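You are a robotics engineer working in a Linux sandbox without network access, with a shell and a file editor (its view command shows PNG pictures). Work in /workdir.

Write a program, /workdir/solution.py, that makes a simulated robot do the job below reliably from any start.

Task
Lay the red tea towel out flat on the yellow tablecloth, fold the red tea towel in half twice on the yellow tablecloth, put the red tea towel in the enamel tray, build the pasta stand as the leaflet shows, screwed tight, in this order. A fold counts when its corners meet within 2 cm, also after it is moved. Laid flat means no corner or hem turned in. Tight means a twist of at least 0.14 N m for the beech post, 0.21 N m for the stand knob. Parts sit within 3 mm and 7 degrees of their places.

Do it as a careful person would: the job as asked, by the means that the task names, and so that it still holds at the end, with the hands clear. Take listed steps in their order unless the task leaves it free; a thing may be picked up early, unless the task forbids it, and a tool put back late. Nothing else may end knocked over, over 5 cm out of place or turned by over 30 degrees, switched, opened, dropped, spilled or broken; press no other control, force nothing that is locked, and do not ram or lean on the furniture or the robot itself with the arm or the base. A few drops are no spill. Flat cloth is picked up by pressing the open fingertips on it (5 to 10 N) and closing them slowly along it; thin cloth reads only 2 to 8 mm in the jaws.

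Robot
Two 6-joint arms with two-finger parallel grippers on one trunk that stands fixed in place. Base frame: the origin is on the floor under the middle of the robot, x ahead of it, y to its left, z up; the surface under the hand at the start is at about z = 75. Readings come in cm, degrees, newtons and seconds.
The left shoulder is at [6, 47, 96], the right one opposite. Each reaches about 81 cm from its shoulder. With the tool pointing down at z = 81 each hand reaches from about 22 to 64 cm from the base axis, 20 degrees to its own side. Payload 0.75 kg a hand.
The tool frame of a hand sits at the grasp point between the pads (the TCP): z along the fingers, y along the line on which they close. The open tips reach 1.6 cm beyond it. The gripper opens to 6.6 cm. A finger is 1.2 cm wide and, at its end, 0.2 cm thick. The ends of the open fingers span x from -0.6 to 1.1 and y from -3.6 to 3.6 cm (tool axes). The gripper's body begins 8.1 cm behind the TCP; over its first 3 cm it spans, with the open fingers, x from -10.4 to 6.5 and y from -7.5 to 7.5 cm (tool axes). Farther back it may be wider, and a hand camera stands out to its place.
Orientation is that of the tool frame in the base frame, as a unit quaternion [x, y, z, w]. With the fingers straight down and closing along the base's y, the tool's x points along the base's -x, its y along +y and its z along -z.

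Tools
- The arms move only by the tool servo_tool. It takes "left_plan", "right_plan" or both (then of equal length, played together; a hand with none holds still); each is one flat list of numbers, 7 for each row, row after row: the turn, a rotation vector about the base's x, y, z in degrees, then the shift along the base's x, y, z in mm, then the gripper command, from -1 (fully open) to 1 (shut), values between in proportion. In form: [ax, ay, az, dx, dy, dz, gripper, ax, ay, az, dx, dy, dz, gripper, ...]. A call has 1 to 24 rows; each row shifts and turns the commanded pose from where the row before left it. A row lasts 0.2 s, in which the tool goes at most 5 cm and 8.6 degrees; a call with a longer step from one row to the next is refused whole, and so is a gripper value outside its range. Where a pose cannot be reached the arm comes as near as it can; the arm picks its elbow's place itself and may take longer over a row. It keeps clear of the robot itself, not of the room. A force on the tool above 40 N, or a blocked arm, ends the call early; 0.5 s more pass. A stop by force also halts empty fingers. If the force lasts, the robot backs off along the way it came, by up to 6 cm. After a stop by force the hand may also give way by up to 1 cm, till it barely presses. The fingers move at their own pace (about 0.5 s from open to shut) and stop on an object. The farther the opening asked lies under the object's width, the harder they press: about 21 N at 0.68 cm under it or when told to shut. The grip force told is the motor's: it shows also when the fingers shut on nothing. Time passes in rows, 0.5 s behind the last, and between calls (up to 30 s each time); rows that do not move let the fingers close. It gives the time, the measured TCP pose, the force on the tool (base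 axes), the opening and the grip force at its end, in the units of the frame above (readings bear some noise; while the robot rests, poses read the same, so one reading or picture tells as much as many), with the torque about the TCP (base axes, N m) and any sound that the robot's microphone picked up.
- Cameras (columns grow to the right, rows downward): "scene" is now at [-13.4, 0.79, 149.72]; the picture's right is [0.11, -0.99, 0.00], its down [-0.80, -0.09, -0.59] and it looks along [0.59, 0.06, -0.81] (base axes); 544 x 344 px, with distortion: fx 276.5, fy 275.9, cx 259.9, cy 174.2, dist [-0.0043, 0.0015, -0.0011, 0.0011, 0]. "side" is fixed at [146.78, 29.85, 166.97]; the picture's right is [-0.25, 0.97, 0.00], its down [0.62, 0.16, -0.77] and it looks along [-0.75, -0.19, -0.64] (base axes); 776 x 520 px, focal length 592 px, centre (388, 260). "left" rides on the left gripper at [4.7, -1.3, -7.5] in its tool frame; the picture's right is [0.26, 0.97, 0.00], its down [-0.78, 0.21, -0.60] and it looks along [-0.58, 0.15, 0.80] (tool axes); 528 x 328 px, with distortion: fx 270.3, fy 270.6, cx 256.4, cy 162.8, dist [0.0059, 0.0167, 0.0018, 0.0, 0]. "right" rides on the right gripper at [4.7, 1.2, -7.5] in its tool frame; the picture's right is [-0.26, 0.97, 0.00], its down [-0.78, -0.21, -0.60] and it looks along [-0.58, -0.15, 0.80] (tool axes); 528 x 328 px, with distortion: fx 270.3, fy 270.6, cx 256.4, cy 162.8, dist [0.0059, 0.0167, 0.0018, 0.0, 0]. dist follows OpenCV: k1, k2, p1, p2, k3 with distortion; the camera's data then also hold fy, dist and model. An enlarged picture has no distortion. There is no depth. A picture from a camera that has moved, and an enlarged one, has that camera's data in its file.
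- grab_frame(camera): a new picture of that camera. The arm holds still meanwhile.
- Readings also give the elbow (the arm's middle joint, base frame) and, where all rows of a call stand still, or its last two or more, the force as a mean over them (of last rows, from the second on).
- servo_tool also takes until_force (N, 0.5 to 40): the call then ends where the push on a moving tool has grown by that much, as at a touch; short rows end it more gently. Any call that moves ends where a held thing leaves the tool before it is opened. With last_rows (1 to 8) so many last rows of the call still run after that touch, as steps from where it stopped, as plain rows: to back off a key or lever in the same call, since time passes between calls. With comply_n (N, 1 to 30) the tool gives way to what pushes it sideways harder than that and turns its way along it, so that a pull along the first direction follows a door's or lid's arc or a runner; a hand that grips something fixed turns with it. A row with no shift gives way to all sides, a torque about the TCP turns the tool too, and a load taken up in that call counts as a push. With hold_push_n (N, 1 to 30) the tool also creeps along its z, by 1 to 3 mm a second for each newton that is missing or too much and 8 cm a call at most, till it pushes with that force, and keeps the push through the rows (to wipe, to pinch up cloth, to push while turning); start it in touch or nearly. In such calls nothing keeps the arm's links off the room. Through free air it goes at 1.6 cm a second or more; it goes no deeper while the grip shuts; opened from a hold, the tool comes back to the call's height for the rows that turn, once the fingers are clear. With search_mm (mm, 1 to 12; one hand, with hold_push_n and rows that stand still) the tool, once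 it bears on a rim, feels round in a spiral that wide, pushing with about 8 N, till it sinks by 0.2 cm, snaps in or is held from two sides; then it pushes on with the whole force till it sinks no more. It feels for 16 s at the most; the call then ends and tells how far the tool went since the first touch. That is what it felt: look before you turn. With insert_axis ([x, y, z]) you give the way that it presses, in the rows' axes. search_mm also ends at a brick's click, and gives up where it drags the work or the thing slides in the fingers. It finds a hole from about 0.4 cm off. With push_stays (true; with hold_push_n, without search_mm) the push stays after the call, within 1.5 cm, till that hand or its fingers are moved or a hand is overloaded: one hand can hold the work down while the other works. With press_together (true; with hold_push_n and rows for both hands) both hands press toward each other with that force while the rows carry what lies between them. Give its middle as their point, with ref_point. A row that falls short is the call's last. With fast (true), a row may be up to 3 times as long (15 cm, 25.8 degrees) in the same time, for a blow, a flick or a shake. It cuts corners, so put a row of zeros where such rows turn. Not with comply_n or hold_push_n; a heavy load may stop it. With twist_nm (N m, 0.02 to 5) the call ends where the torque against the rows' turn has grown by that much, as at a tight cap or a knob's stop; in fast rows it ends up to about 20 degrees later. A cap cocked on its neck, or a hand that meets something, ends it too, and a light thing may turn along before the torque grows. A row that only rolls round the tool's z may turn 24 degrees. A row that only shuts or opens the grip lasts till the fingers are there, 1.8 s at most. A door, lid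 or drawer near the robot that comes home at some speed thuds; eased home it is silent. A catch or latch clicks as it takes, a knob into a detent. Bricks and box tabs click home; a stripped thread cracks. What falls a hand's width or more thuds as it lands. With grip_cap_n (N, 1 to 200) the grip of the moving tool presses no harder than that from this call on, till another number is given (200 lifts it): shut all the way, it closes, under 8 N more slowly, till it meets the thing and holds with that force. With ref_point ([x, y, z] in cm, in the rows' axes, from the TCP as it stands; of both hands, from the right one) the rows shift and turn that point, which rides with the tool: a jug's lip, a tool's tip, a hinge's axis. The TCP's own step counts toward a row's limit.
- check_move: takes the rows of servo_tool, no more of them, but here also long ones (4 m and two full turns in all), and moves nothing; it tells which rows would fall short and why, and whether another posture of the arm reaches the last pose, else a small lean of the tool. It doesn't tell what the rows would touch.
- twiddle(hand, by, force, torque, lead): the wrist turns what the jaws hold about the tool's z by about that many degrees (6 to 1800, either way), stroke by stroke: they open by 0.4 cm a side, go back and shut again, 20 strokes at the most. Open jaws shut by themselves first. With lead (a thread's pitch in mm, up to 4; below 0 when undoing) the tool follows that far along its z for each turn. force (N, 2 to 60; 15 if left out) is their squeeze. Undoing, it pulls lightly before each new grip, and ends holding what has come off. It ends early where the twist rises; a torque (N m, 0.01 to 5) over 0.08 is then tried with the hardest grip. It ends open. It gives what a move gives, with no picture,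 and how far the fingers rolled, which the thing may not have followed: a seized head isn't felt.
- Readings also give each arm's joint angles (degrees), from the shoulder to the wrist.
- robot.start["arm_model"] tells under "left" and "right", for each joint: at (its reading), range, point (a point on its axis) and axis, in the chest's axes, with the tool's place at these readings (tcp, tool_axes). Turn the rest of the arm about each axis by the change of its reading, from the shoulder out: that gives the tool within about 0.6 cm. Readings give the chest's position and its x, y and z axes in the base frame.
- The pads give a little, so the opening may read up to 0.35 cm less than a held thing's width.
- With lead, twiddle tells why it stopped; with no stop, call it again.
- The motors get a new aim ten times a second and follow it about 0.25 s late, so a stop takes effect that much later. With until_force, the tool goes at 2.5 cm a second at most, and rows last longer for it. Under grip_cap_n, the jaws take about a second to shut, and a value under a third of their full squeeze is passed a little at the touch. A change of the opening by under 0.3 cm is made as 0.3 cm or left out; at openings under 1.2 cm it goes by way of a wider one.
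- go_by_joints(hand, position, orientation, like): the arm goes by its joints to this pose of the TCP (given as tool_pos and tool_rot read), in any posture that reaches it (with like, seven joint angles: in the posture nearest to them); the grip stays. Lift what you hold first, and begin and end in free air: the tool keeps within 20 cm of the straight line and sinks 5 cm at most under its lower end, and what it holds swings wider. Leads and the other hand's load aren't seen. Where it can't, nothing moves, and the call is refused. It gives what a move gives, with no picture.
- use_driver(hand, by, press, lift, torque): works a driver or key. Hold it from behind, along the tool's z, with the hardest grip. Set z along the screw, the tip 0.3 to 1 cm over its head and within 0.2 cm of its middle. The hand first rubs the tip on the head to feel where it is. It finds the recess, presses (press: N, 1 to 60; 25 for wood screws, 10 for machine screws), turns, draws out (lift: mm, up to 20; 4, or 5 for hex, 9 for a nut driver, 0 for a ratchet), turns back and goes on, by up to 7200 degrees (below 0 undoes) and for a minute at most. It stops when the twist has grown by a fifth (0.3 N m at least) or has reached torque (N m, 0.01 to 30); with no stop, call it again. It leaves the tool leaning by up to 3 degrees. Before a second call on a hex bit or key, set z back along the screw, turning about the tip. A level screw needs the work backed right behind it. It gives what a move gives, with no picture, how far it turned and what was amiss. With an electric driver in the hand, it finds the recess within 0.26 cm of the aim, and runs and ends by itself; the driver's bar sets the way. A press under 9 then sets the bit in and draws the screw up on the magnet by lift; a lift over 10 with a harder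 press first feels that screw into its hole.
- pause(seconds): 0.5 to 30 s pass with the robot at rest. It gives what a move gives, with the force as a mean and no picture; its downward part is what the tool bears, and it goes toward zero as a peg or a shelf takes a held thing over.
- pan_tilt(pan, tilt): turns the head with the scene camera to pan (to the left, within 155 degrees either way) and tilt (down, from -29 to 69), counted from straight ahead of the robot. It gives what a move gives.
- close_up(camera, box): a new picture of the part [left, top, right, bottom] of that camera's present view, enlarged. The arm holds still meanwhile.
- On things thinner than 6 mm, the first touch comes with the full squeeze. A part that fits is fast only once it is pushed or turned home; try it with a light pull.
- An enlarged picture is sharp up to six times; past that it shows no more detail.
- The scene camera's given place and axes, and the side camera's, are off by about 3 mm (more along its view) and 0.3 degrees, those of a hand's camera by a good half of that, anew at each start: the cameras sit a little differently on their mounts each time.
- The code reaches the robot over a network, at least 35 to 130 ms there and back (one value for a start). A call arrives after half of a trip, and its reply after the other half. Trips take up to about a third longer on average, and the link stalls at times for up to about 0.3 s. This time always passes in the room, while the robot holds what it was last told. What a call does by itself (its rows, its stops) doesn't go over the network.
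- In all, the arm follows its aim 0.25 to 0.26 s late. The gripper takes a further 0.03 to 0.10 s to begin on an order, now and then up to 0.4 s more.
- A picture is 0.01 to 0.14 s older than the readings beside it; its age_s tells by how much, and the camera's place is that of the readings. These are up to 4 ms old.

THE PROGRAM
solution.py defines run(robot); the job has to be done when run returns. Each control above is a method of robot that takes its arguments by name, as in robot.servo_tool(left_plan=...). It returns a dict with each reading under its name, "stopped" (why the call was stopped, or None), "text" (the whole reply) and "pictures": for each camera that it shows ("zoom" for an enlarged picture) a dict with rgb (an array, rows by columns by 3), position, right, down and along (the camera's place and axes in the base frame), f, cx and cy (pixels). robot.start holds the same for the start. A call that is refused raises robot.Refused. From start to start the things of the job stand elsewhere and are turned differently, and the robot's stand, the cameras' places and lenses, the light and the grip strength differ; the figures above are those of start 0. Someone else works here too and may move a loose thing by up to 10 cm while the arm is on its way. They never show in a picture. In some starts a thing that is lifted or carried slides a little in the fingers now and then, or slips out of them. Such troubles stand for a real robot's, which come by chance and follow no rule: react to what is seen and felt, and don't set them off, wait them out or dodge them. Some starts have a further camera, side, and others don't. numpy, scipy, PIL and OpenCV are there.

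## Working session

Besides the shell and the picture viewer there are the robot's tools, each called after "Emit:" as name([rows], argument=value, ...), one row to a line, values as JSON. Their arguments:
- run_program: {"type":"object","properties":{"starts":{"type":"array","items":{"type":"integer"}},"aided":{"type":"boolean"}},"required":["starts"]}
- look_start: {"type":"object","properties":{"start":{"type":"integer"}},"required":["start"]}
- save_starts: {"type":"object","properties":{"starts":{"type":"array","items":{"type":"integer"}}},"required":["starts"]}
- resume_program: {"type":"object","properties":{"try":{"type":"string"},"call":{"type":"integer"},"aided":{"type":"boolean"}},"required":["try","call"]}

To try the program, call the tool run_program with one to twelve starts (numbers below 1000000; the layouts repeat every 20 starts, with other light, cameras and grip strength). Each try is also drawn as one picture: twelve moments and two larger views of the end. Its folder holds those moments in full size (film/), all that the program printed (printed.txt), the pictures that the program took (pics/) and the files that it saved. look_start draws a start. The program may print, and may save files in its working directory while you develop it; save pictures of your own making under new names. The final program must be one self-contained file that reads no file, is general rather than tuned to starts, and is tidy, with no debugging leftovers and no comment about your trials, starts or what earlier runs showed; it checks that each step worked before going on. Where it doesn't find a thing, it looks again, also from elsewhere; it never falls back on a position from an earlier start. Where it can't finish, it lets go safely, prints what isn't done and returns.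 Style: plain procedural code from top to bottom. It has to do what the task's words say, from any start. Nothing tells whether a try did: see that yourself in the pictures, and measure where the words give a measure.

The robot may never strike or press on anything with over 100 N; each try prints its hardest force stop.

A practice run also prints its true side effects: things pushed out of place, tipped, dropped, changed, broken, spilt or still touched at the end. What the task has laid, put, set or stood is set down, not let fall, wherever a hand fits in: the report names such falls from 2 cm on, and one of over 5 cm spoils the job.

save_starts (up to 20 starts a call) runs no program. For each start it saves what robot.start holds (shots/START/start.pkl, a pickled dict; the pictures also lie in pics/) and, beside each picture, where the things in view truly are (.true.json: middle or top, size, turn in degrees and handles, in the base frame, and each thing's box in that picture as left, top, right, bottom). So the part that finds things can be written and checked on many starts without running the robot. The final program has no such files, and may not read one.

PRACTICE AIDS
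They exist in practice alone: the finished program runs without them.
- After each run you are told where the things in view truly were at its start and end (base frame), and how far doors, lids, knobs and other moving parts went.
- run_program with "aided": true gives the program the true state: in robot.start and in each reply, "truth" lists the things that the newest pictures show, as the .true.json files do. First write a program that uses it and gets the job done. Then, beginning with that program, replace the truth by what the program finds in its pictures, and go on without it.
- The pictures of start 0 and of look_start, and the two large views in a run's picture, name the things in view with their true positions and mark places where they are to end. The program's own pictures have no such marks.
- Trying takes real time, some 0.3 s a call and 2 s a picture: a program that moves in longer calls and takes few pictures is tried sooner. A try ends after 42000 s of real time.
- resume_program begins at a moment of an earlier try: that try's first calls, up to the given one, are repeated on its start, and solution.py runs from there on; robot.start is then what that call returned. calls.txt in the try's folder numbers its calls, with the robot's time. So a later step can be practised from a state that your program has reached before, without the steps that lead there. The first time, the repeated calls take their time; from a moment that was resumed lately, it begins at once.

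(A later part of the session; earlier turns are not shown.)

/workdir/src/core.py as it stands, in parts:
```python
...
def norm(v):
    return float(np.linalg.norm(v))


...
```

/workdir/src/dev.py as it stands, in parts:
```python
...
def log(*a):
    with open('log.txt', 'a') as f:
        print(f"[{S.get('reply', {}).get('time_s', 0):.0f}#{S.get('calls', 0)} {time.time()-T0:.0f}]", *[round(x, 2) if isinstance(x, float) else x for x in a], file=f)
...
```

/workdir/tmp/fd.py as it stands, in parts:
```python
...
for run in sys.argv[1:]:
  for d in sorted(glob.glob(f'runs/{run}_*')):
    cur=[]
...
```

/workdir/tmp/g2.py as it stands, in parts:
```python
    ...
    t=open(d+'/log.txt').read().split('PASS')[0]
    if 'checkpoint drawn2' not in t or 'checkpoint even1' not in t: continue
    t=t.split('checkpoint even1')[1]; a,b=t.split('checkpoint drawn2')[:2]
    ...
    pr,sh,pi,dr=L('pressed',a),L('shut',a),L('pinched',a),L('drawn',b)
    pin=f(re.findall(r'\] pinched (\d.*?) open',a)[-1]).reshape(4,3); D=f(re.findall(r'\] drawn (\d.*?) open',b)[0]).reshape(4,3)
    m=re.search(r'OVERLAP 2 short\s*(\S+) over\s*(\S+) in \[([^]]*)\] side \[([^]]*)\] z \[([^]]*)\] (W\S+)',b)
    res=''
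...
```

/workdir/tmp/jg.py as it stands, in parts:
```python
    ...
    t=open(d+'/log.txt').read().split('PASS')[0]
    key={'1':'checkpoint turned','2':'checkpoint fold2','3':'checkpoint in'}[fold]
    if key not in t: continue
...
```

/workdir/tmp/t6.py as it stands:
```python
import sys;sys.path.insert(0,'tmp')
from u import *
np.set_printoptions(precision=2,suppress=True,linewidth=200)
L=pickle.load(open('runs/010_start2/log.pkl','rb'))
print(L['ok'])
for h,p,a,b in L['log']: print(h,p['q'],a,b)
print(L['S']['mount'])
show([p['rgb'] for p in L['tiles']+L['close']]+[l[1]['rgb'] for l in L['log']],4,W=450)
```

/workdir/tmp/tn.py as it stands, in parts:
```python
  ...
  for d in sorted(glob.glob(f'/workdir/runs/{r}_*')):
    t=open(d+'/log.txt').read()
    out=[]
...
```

```bash
cd /workdir
cat > tmp/lat.py <<'E'
# lat.py RUN... : lateral offsets of fold 2 by stage
import sys,glob,re,numpy as np
f=lambda s:np.array([float(x) for x in s.replace('|',' ').replace(',',' ').split()])
R=[]
for run in sys.argv[1:]:
  for d in sorted(glob.glob(f'runs/{run}_*')):
    t=open(d+'/log.txt').read().split('PASS')[0]
    if 'checkpoint drawn2' not in t or 'OVERLAP 2' not in t: continue
    b=t.split('checkpoint drawn2')[1]
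    C=lambda n,k=0:f(re.findall(r'\] '+n+r' (\d.*?) open',b)[k]).reshape(4,3)
    H=lambda n:[f(x) for x in re.findall(n+r' left \[([^]]*)\].*right \[([^]]*)\]',b)[0]]
    try: dr,lo,hd,hl=C('drawn'),C('low'),H('drawn'),H('low'); near=f(re.findall(r'near \[([^]]*)\]',b)[0]); rel=C('seen',1)
    except Exception: continue
    if dr[3,2]<80 or abs(dr[1,0]-dr[0,0])>1: continue
    ms=re.findall(r'OVERLAP 2 short\s*(\S+) over\s*(\S+) in \[([^]]*)\] side \[([^]]*)\]',b); s=f(ms[0][3]); s-=s[0]
    m3=re.findall(r'OVERLAP 2 short\s*(\S+) over\s*(\S+) in \[([^]]*)\] side \[([^]]*)\]',b.split('checkpoint in')[1]) if 'checkpoint in' in b else []
    e=f(m3[0][3])-f(m3[0][3])[0] if m3 else np.full(4,np.nan)
    v=near[2:]-near[:2]; v/=np.linalg.norm(v); mid=lambda c:-((c[2,:2]+c[3,:2])/2-c[0,:2])@v
    r=[np.degrees(np.arctan2(-v[0],v[1])),(near[2:]-dr[0,:2])@v,((dr[2,:2]+dr[3,:2])/2-hd[0][:2])@v,(near[2:]-hl[0][:2])@v,(lo[0,:2]-dr[0,:2])@v,((lo[2,:2]+lo[3,:2])/2-hl[0][:2])@v,mid(lo),mid(rel),(s[2]+s[3])/2,(e[2]+e[3])/2]
    print(d[-3:],*['%5.1f'%x for x in r])
    if abs(r[8])<2.1 and abs(s[2]-s[3]-1.3)<1.1: R.append(r)
print('     yaw nearE hold  hand  c0mv hold2  low   rel  first tray')
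R=np.array(R); print('mean',*['%5.2f'%x for x in np.nanmean(R,0)]); print('std ',*['%5.2f'%x for x in np.nanstd(R,0)]); print('corr',*['%5.2f'%x for x in np.corrcoef(R[:,:9].T)[8]])
E
python3 tmp/lat.py 152 153 155 156 157
```

```text
140 -10.3  -1.1   4.3   3.5   0.0   4.2   0.5   0.7   0.6   1.7
141  -4.7  -1.5   3.9   3.2   0.0   3.7   1.0   0.4   0.1   0.5
142  -0.2   0.2   2.9   3.4   0.0   2.8   0.4   0.1  -0.3   0.9
144  -6.6  -0.2   3.0   3.2  -0.3   2.8   0.4   0.5  -0.0   0.8
145  -7.5   2.2   1.1   3.4   0.1   1.4  -0.1  -0.5  -1.1   nan
146  -7.4   0.1   2.8   3.2   0.0   3.0   0.2   0.3   0.1   nan
147  -6.9   0.1   3.0   3.4   0.0   2.9   0.5   0.5   0.2   0.4
170  -3.6   0.7   3.0   3.3   0.0   3.0  -0.4  -0.4  -0.8   0.9
171  -3.5   0.1   2.3   3.3   0.0   2.4   0.9   1.1   0.6   nan
180  -9.5   0.1   2.8   3.5  -0.1   2.9   0.4   0.6   0.2   1.1
181  -6.5  -0.6   3.2   3.4   0.0   3.3   0.7   0.6   0.6   1.2
182  -6.5  -0.6   3.4   3.4   0.2   3.3   0.8   0.7   0.4   0.6
183  -9.5  -0.9   3.6   3.2   0.0   3.5   0.7   0.7   0.1  -2.9
185  -8.6  -0.4   3.1   3.4   0.0   2.9   0.9   0.3  -0.5  -0.9
186  -7.6   0.6   2.8   3.3  -0.1   3.0  -0.4  -0.3  -0.2   nan
188  -7.0  -0.7   2.5   3.3   0.0   2.7   1.3   1.9   1.4   1.9
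189  -9.0  -0.1   3.0   3.3  -0.0   2.7   0.7   0.7   0.2   0.2
192  -7.3  -0.7   3.4   3.3   0.5   3.2   1.3   1.0   0.2   nan
193  -4.7  -0.4   3.3   3.3   0.0   3.2   0.5   0.6   0.5   0.6
197  -5.5  -0.0   3.8   3.3   0.0   3.7  -0.3  -0.5  -1.2  -0.0
201  -7.4   0.1   2.8   3.2   0.2   2.5   0.8   0.2   0.2  -0.3
202  -4.9  -0.6   3.6   3.3   0.0   3.4   0.5   0.1   0.1   0.4
203 -11.4  -0.5   3.4   3.2   0.0   3.3   0.4   0.3  -0.2  -0.5
204  -6.2   0.0   2.7   3.6   0.1   2.6   1.1   0.9   0.5   nan
205  -8.3  -0.6   2.5   3.4   0.2   2.1   2.1   1.4   1.2   nan
210  -6.3  -0.4   2.4   2.9  -0.6   2.3   0.3   0.2  -0.4   nan
211  -8.4  -0.4   3.4   3.4  -0.1   3.3   0.4   0.4   0.0   0.2
240  -8.2  -0.1   2.9   4.1  -0.3   2.3   1.6   0.6   0.3  10.4
242 -10.9  -0.3   3.2   3.9  -0.1   2.8   1.3   2.0   1.9   2.4
244 -11.6   0.2   3.4   3.5   0.0   3.0   0.4   0.3  -0.2  -1.1
246  -9.5  -0.3   3.3   3.9   0.3   2.9   1.5   1.3   0.8   1.3
247  -8.4  -1.3   3.9   3.7  -0.2   3.7   1.0   0.8   0.5   1.1
249  -2.1  -0.9   3.8   3.2   0.0   3.7   0.5   0.4   0.0   0.2
251  -8.3  -0.5   3.5   3.6   0.0   3.2   0.9   0.9   0.8   0.3
258  -6.2  -0.2   3.1   3.9   0.0   3.0   1.1   0.8   0.4   nan
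261  -6.9  -0.5   2.9   3.4   0.1   2.6   1.5   0.9   0.6   1.1
262  -9.6  -0.6   3.5   3.1   0.0   3.2   0.5   0.5   0.2   0.8
264 -11.5  -0.4   3.0   3.4   0.0   2.9   0.9   2.3   1.4   1.8
274  -6.4  -0.7   3.4   3.3  -0.2   3.2   0.7   0.2   0.1   0.2
276  -7.1  -0.5   3.4   3.4  -0.1   2.9   0.8   1.1   0.4   0.5
277  -6.4  -0.9   3.8   3.0  -0.2   3.5   0.2  -0.2  -0.5  -0.7
279  -9.0  -0.5   3.6   2.9  -0.4   3.3  -0.3  -0.3  -0.8  -0.2
     yaw nearE hold  hand  c0mv hold2  low   rel  first tray
mean -7.31 -0.39  3.21  3.39 -0.02  3.04  0.71  0.62  0.24  0.75
std   2.46  0.43  0.44  0.25  0.18  0.44  0.52  0.58  0.59  1.96
corr -0.30 -0.21 -0.26  0.49  0.28 -0.27  0.74  0.93  1.00
```

```bash
cd /workdir && ls && wc -l src/*.py | tail -80 && cat build.py && cat mk.sh && cat src/t6.py
```

```text
bs.py
build.py
fc.sh
fl.sh
fq.sh
fs.sh
lg.sh
lr.sh
mk.sh
pics
runs
shots
sm.py
solution.py
src
st.sh
start0
tl.sh
tmp
    21 src/e14.py
    37 src/e15.py
    42 src/e16.py
    22 src/e17.py
    49 src/e18.py
    43 src/e19.py
    28 src/e2.py
    27 src/e20.py
    26 src/e21.py
     5 src/e22.py
    14 src/e23.py
     7 src/e24.py
     9 src/e25.py
     5 src/e26.py
    17 src/e27.py
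     8 src/e28.py
    11 src/e29.py
    33 src/e3.py
    15 src/e30.py
    16 src/e31.py
     6 src/e32.py
    20 src/e33.py
     8 src/e34.py
    15 src/e35.py
     4 src/e36.py
     7 src/e37.py
    71 src/e38.py
    12 src/e39.py
    40 src/e4.py
     5 src/e40.py
    11 src/e41.py
     8 src/e42.py
    15 src/e43.py
     4 src/e44.py
     7 src/e45.py
     8 src/e46.py
     6 src/e47.py
    18 src/e48.py
    24 src/e49.py
    71 src/e5.py
    26 src/e50.py
    23 src/e51.py
    34 src/e52.py
    19 src/e53.py
     8 src/e54.py
     8 src/e55.py
     9 src/e56.py
    18 src/e57.py
    15 src/e58.py
    56 src/e6.py
    21 src/e60.py
    20 src/e61.py
    24 src/e7.py
    23 src/e8.py
    25 src/e9.py
    35 src/exp1.py
    26 src/exp2.py
    41 src/main.py
   221 src/parts.py
    13 src/s1.py
     5 src/s10.py
     8 src/s2.py
    27 src/s3.py
     8 src/s4.py
    16 src/s5.py
    14 src/s6.py
    44 src/s7.py
    11 src/s8.py
    10 src/s9.py
   694 src/stand.py
     5 src/t1.py
    15 src/t2.py
    29 src/t3.py
    26 src/t4.py
    27 src/t5.py
    20 src/t6.py
   826 src/towel.py
   355 src/vision.py
    72 src/x.py
  4566 total
import sys,zlib,base64,pickle,os,ast,collections
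# build.py [exp [checkpoint.pkl]]; without arguments the final, stripped program
parts=['core','vision','parts','cloth','towel','stand','main']
s=''.join(open(f'src/{p}.py').read() for p in parts if os.path.exists(f'src/{p}.py'))
names=[n for b in ast.parse(s).body for n in ([b.name] if hasattr(b,'name') else [x.id for t in b.targets for x in ast.walk(t) if isinstance(x,ast.Name)] if isinstance(b,ast.Assign) else [])]
dup=[n for n,c in collections.Counter(names).items() if c>1]; assert not dup,dup
DEBUG=set('log hs sz sv tp tw errs text text2 checkpoint peek keep dump'.split())
def strip(s):
    lines=s.split('\n'); drop=set(); kept=set()
    for n in ast.walk(ast.parse(s)):
        if isinstance(n,ast.stmt):
            dbg=isinstance(n,ast.Expr) and isinstance(n.value,ast.Call) and getattr(n.value.func,'id','') in DEBUG or ast.unparse(n)=="S['span'] = span"
            if dbg:
                drop|=set(range(n.lineno,n.end_lineno+1))
                for c in ast.walk(n):
                    if isinstance(c,ast.Call) and getattr(c.func,'id','') in ('call','look','move','shift','follow','grip','roll'): print('ACTION in debug line',n.lineno,lines[n.lineno-1])
            else: kept.add(n.lineno)
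    assert not drop&kept,[lines[k-1] for k in drop&kept]
    s='\n'.join(l for k,l in enumerate(lines,1) if k not in drop)
    left=[n.lineno for n in ast.walk(ast.parse(s)) if isinstance(n,ast.Call) and getattr(n.func,'id','') in DEBUG]
    assert not left,[s.split('\n')[k-1] for k in left]
    return s
if len(sys.argv)>1:
    st=''
    if len(sys.argv)>2:
        raw=open(sys.argv[2],'rb').read();st=base64.b64encode(zlib.compress(raw)).decode();print('call',pickle.loads(raw)['calls'])
    s+=open('src/dev.py').read()+f'STATE={st!r}\n'+open(f'src/{sys.argv[1]}.py').read()
else: s=strip(s); print(s.count('\n'),'lines')
open('solution.py','w').write(s);compile(s,'solution.py','exec')
#!/bin/sh
# mk.sh EXP [cp]: x.py + exp
cat src/x.py src/$1.py > src/_e.py && python3 build.py _e ${2:-runs/011_start0/cp_cal.pkl}
LIMIT = 4300
K = START % 20
_attempt = attempt
def attempt(step, *a, tries=3):
    if step is fold_and_stow:
        try: step(); log('PASS ok')
        except (Failed, TimeoutError) as e: log('PASS failed', e)
        errs('PASS'); let_down(); sz('end', vec(*truth('tea towel')['centre']), 11)
        return
    return _attempt(step, *a, tries=5 if step is lay_flat else tries)
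_see_layers = see_layers
def see_layers(corner, inward, beside, fold):
    c, short, over = r = _see_layers(corner, inward, beside, fold)
    t = tc(); t = t[np.sort(np.argsort(np.linalg.norm(t - c, axis=1))[:2 * fold])]
    if fold == 1: t = t[np.argsort(t[:, 2])]
    log('OVERLAP %d short %4.1f over %4.1f' % (fold, short, over), 'in', ((t - c) @ inward).round(1), 'side', ((t - c) @ beside).round(1), 'z', (t - c)[:, 2].round(1), 'W%.1f' % max(norm(a - b) for a in t for b in t))
    return r
_even_up = even_up
def even_up(*a):
    log('EVEN', a, _even_up(*a)); return True
```

```bash
cd /workdir && cat src/main.py && cat src/dev.py && cat src/x.py
```

```text
# ---------------------------------------------------------------- the job

def get_ready():
    """Finds the stand's parts, and learns from looking at them where each arm truly is."""
    mount_cameras(S["robot"].start)
    survey()
    for hand in HANDS:
        calibrate(hand, VIEWS[hand])
        log(hand, S['errors'][hand])
        park(hand)
    checkpoint('cal')


def give_up():
    """Sets down what the hands hold, and takes them clear."""
    for hand in HANDS:
        try:
            if S["grip"][hand] < S["opening"][hand] - 0.08 and tips(hand)[2] > TABLE + 2 and S["held"].get(hand, [""])[0] != "stand":
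                shift(hand, (TABLE + 2 - tips(hand)[2]) * UP, until_force=12)
            let_go(hand, width=OPEN)
            park(hand, height=min(pose(hand)[0][2] + 6, TABLE + 40))
        except Failed as problem:
            print(f"The {hand} hand stays where it is: {problem}.")


def run(robot):
    setup(robot)
    steps = {get_ready: "finding the things", tidy_towel: "laying the towel flat, folding it twice and putting it in the tray", build_stand: "building the pasta stand"}
    for step, what in list(steps.items()):
        try:
            step()
            del steps[step]
        except Failed as problem:
            log('FAILED', problem); checkpoint('failed')
            print(f"Gave up {what}, because {problem}.")
            give_up()
        if get_ready in steps:
            break
    print(f"Not done: {'; '.join(steps.values())}." if steps else "The folded towel is in the tray and the pasta stand is built.")


import pickle, base64, zlib, traceback, time
np.set_printoptions(precision=2, suppress=True, linewidth=200)
T0 = time.time()
def log(*a):
    with open('log.txt', 'a') as f:
        print(f"[{S.get('reply', {}).get('time_s', 0):.0f}#{S.get('calls', 0)} {time.time()-T0:.0f}]", *[round(x, 2) if isinstance(x, float) else x for x in a], file=f)
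def lean_copy(x):
    if isinstance(x, dict):
        return {k: lean_copy(v) for k, v in x.items() if k not in ('robot', 'pictures', 'truth') and not isinstance(k, tuple) and not (k == 'rgb' and 'eye' in x)}
    if isinstance(x, list): return [lean_copy(v) for v in x]
    return x
def checkpoint(name):
    pickle.dump(lean_copy(S), open(f'cp_{name}.pkl', 'wb')); log('checkpoint', name)
def dump(name, x):
    pickle.dump(x, open(name + '.pkl', 'wb'))
LIMIT = 900
_call = call
def call(name, **args):
    if time.time() - T0 > LIMIT: checkpoint('limit'); raise RuntimeError('time limit')
    r = _call(name, **args)
    S['calls'] = S.get('calls', 0) + 1
    if 'truth' in r: S['truth'] = r['truth']
    if r.get('stopped'): log('  stopped:', name, str(r['stopped'])[:150])
    return r
def truth(name=None):
    t = S['truth']; t = t['things'] if isinstance(t, dict) else t
    return t if name is None else next((o for o in t if name in o['name']), None)
def resume(robot):
    if not STATE: return False
    S.clear(); S.update(pickle.loads(zlib.decompress(base64.b64decode(STATE)))); S['robot'] = robot
    S.setdefault('held', {}); S.setdefault('built', []); S.setdefault('filled', []); S.setdefault('strays', set()); S.setdefault('misled', {}); S.setdefault('aim', {h: forward(h, S['q'][h] + S['slack'][h])[1] for h in HANDS})
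    return True
def keep(name, pic):
    dump(f"pic_{S['calls']:04d}_{name}", {k: v for k, v in pic.items() if not isinstance(k, tuple)})
    return pic
_look = look
def look(camera, *a, **k):
    return keep(camera, _look(camera, *a, **k))
_follow = follow
def follow(ways, *a, **k):
    before = {h: (S['q'][h].copy(), S['slack'][h].copy()) for h in ways}
    r = _follow(ways, *a, **k)
    with open('moves.pkl', 'ab') as f:
        pickle.dump((S['calls'], before, {h: np.array(w) for h, w in ways.items()}, {h: (S['q'][h], S['slack'][h], S['force'][h], r[h + '_moment']) for h in ways}, k), f)
    return r
def text2(r):
    for l in r['text'].split('\n'):
        if any(k in l.lower() for k in ('sound', 'click', 'crack', 'thud', 'heard')): log('   |', l[:200])
def begin(robot, hands=HANDS):
    if resume(robot): return
    setup(robot); mount_cameras(robot.start); survey()
    log({k: v[0] for k, v in S['parts'].items()})
    for hand in hands:
        r = calibrate(hand, VIEWS[hand]); log(hand, len(r) // 6, S['errors'][hand], float(np.sqrt((r ** 2).mean())))
        park(hand)
    checkpoint('cal')
OFF = vec(0.4, 0.25, 0)
def tc():
    t = truth('tea towel'); c = np.array(t['own_corners'])[[1, 2, 3, 0]] + OFF
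    return c
def tw(name, seen=None, side=False):
    if side: sv(name)
    try:
        t = truth('tea towel'); c = tc()
        log(name, *[' '.join(f'{v:.1f}' for v in p) + ' |' for p in c], 'open', t['lies_open'], 'top', t['top_z'], '' if seen is None else 'seen ' + ' '.join('-' if p is None else '(%.1f %.1f)' % tuple((p[0] if isinstance(p, tuple) else p)[:2]) for p in seen))
    except Exception as e: log(name, 'no truth', seen)
def errs(name, pairs=((0, 1), (3, 2), (0, 3), (1, 2), (0, 2), (1, 3))):
    t = tc(); log('   ERR', name, *[f"{a}{b}:{np.linalg.norm(t[a] - t[b]):.1f}({(t[a] - t[b])[0]:.1f},{(t[a] - t[b])[1]:.1f})" for a, b in pairs])
def sv(name):
    if not S.get('noside'):
        try: dump(f"pic_{S['calls']+1:04d}_{name}_s", call('close_up', camera='side', box=[330, 130, 690, 371])['pictures']['zoom']['rgb'])
        except Exception as e: log(e)
def hs(name=''):
    log('   ', name, *[f"{h} {tips(h).round(1)} t{np.degrees(pose(h)[1][2, 1]):.2f} o{S['opening'][h]} F{S['force'][h].round(1)}" for h in S.get('hs', HANDS)])
def fresh(robot):
    old = pickle.loads(zlib.decompress(base64.b64decode(STATE)))
    setup(robot); mount_cameras(robot.start)
    for k in ('errors', 'mount', 'parts'): S[k] = old[k]
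    follow(lines({'left': [(shoulder('left') + vec(27, 12, 3), tool(20))], 'right': [(shoulder('right') + vec(22, 33, 3), tool(50))]}, 4.5)); point_head(8, 50)
def again(robot, calls):
    # resume at any call: calibration from the stored state, readings from robot.start
    resume(robot); note(robot.start); S['calls'] = calls
    for h in HANDS:
        S['slack'][h] = np.zeros(6); S['grip'][h] = 0 if S['opening'][h] < 1.5 else S['opening'][h]
def tp(name):
    if name == 'rod':
        h = truth('hub'); rods = [o for o in S['truth'] if 'rod' in o['name'] and o['centre'][2] > 80]
        return h and log('   rods', *[f"{bearing(vec(*o['centre']) - h['centre']):.0f}:{ROD + FACE - apart(o['centre'], h['centre']):.2f}/{o['tilt']}" for o in rods])
    for o in S['truth']:
        if name in o['name']: log('   true', o['name'], np.array(o['centre']) + OFF, {k: v for k, v in o.items() if k not in ('name', 'centre', 'size', 'box')})
def sz(name, p, r=15):
    try:
        c = prepared(call('grab_frame', camera='side')['pictures']['side']) if 'side' not in S['lens'] else S['lens']['side']
        S['lens']['side'] = c; u = project(c, p); w = max(r * c['f'] / norm(p - c['eye']), 44)
        dump(f"pic_{S['calls']+1:04d}_{name}_s", call('close_up', camera='side', box=[int(u[0] - 1.49 * w), int(u[1] - w), int(u[0] + 1.49 * w), int(u[1] + w)])['pictures']['zoom']['rgb'])
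    except Exception as e: log(e)
def text(r): log('   |', ' '.join(l for l in r['text'].split('\n') if not any(k in l for k in ('_tool_', 'elbow', 'joint', 'chest', 'head pan', 'time_s', 'right_')))[:600])
def errs(name):
    t = tc(); d = {(a, b): t[a] - t[b] for a, b in ((0, 1), (3, 2), (0, 3), (1, 2), (0, 2), (1, 3))}
    d = {k: v for k, v in d.items() if norm(v) < 12}; w = max([norm(v) for v in d.values()] + [0]); name += " W%.1f" % w; d = {k: v for k, v in d.items() if len(d) < 6 or k[0] == 0}
    if d: log('   ERR', name, *[f"{a}{b}:{norm(v):.1f}({v[0]:.1f},{v[1]:.1f},{v[2]:.1f})" for (a, b), v in d.items()])
def film(*names):
    global tw
    tw0 = tw
    def tw(name, *a):
        tw0(name, *a)
        if name in names: look('scene', box_corners((18, 42), (11, 47), (TABLE - 3, TABLE + 3)))
import os
try: START = int(os.getcwd().split('start')[-1])
except ValueError: START = 0
def peek(on):
    if on: look('left')
def views(corner, yaw):
    # the corner stack from two sides
    for a in (-50, -110):
        R = tool(yaw + a); p = at_height(corner, TABLE + 6.5) + 0.0 * heading(yaw + a)
        travel({'left': fingertips('left', p, 5, yaw + a, 0)}, TABLE + 7, opening=OPEN); look('left'); tw('before')
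_run = run
def run(robot):
    try: _run(robot)
    except Exception as e: log('CRASH', traceback.format_exc() if 'time limit' not in str(e) else e); print('CRASH', str(e)[:80])
_tp = tp
def tp(name):
    _tp(name)
    if name in ('rod', 'knob'):
        try:
            t = [truth(n)['turn'] for n in ('foot', 'post', 'hub', 'knob')]; log('   TURNS', *[round(wrap(b - a)) for a, b in zip(t, t[1:])])
        except Exception as e: log('   TURNS ?', repr(e)[:40], truth('knob') and list(truth('knob')))
```

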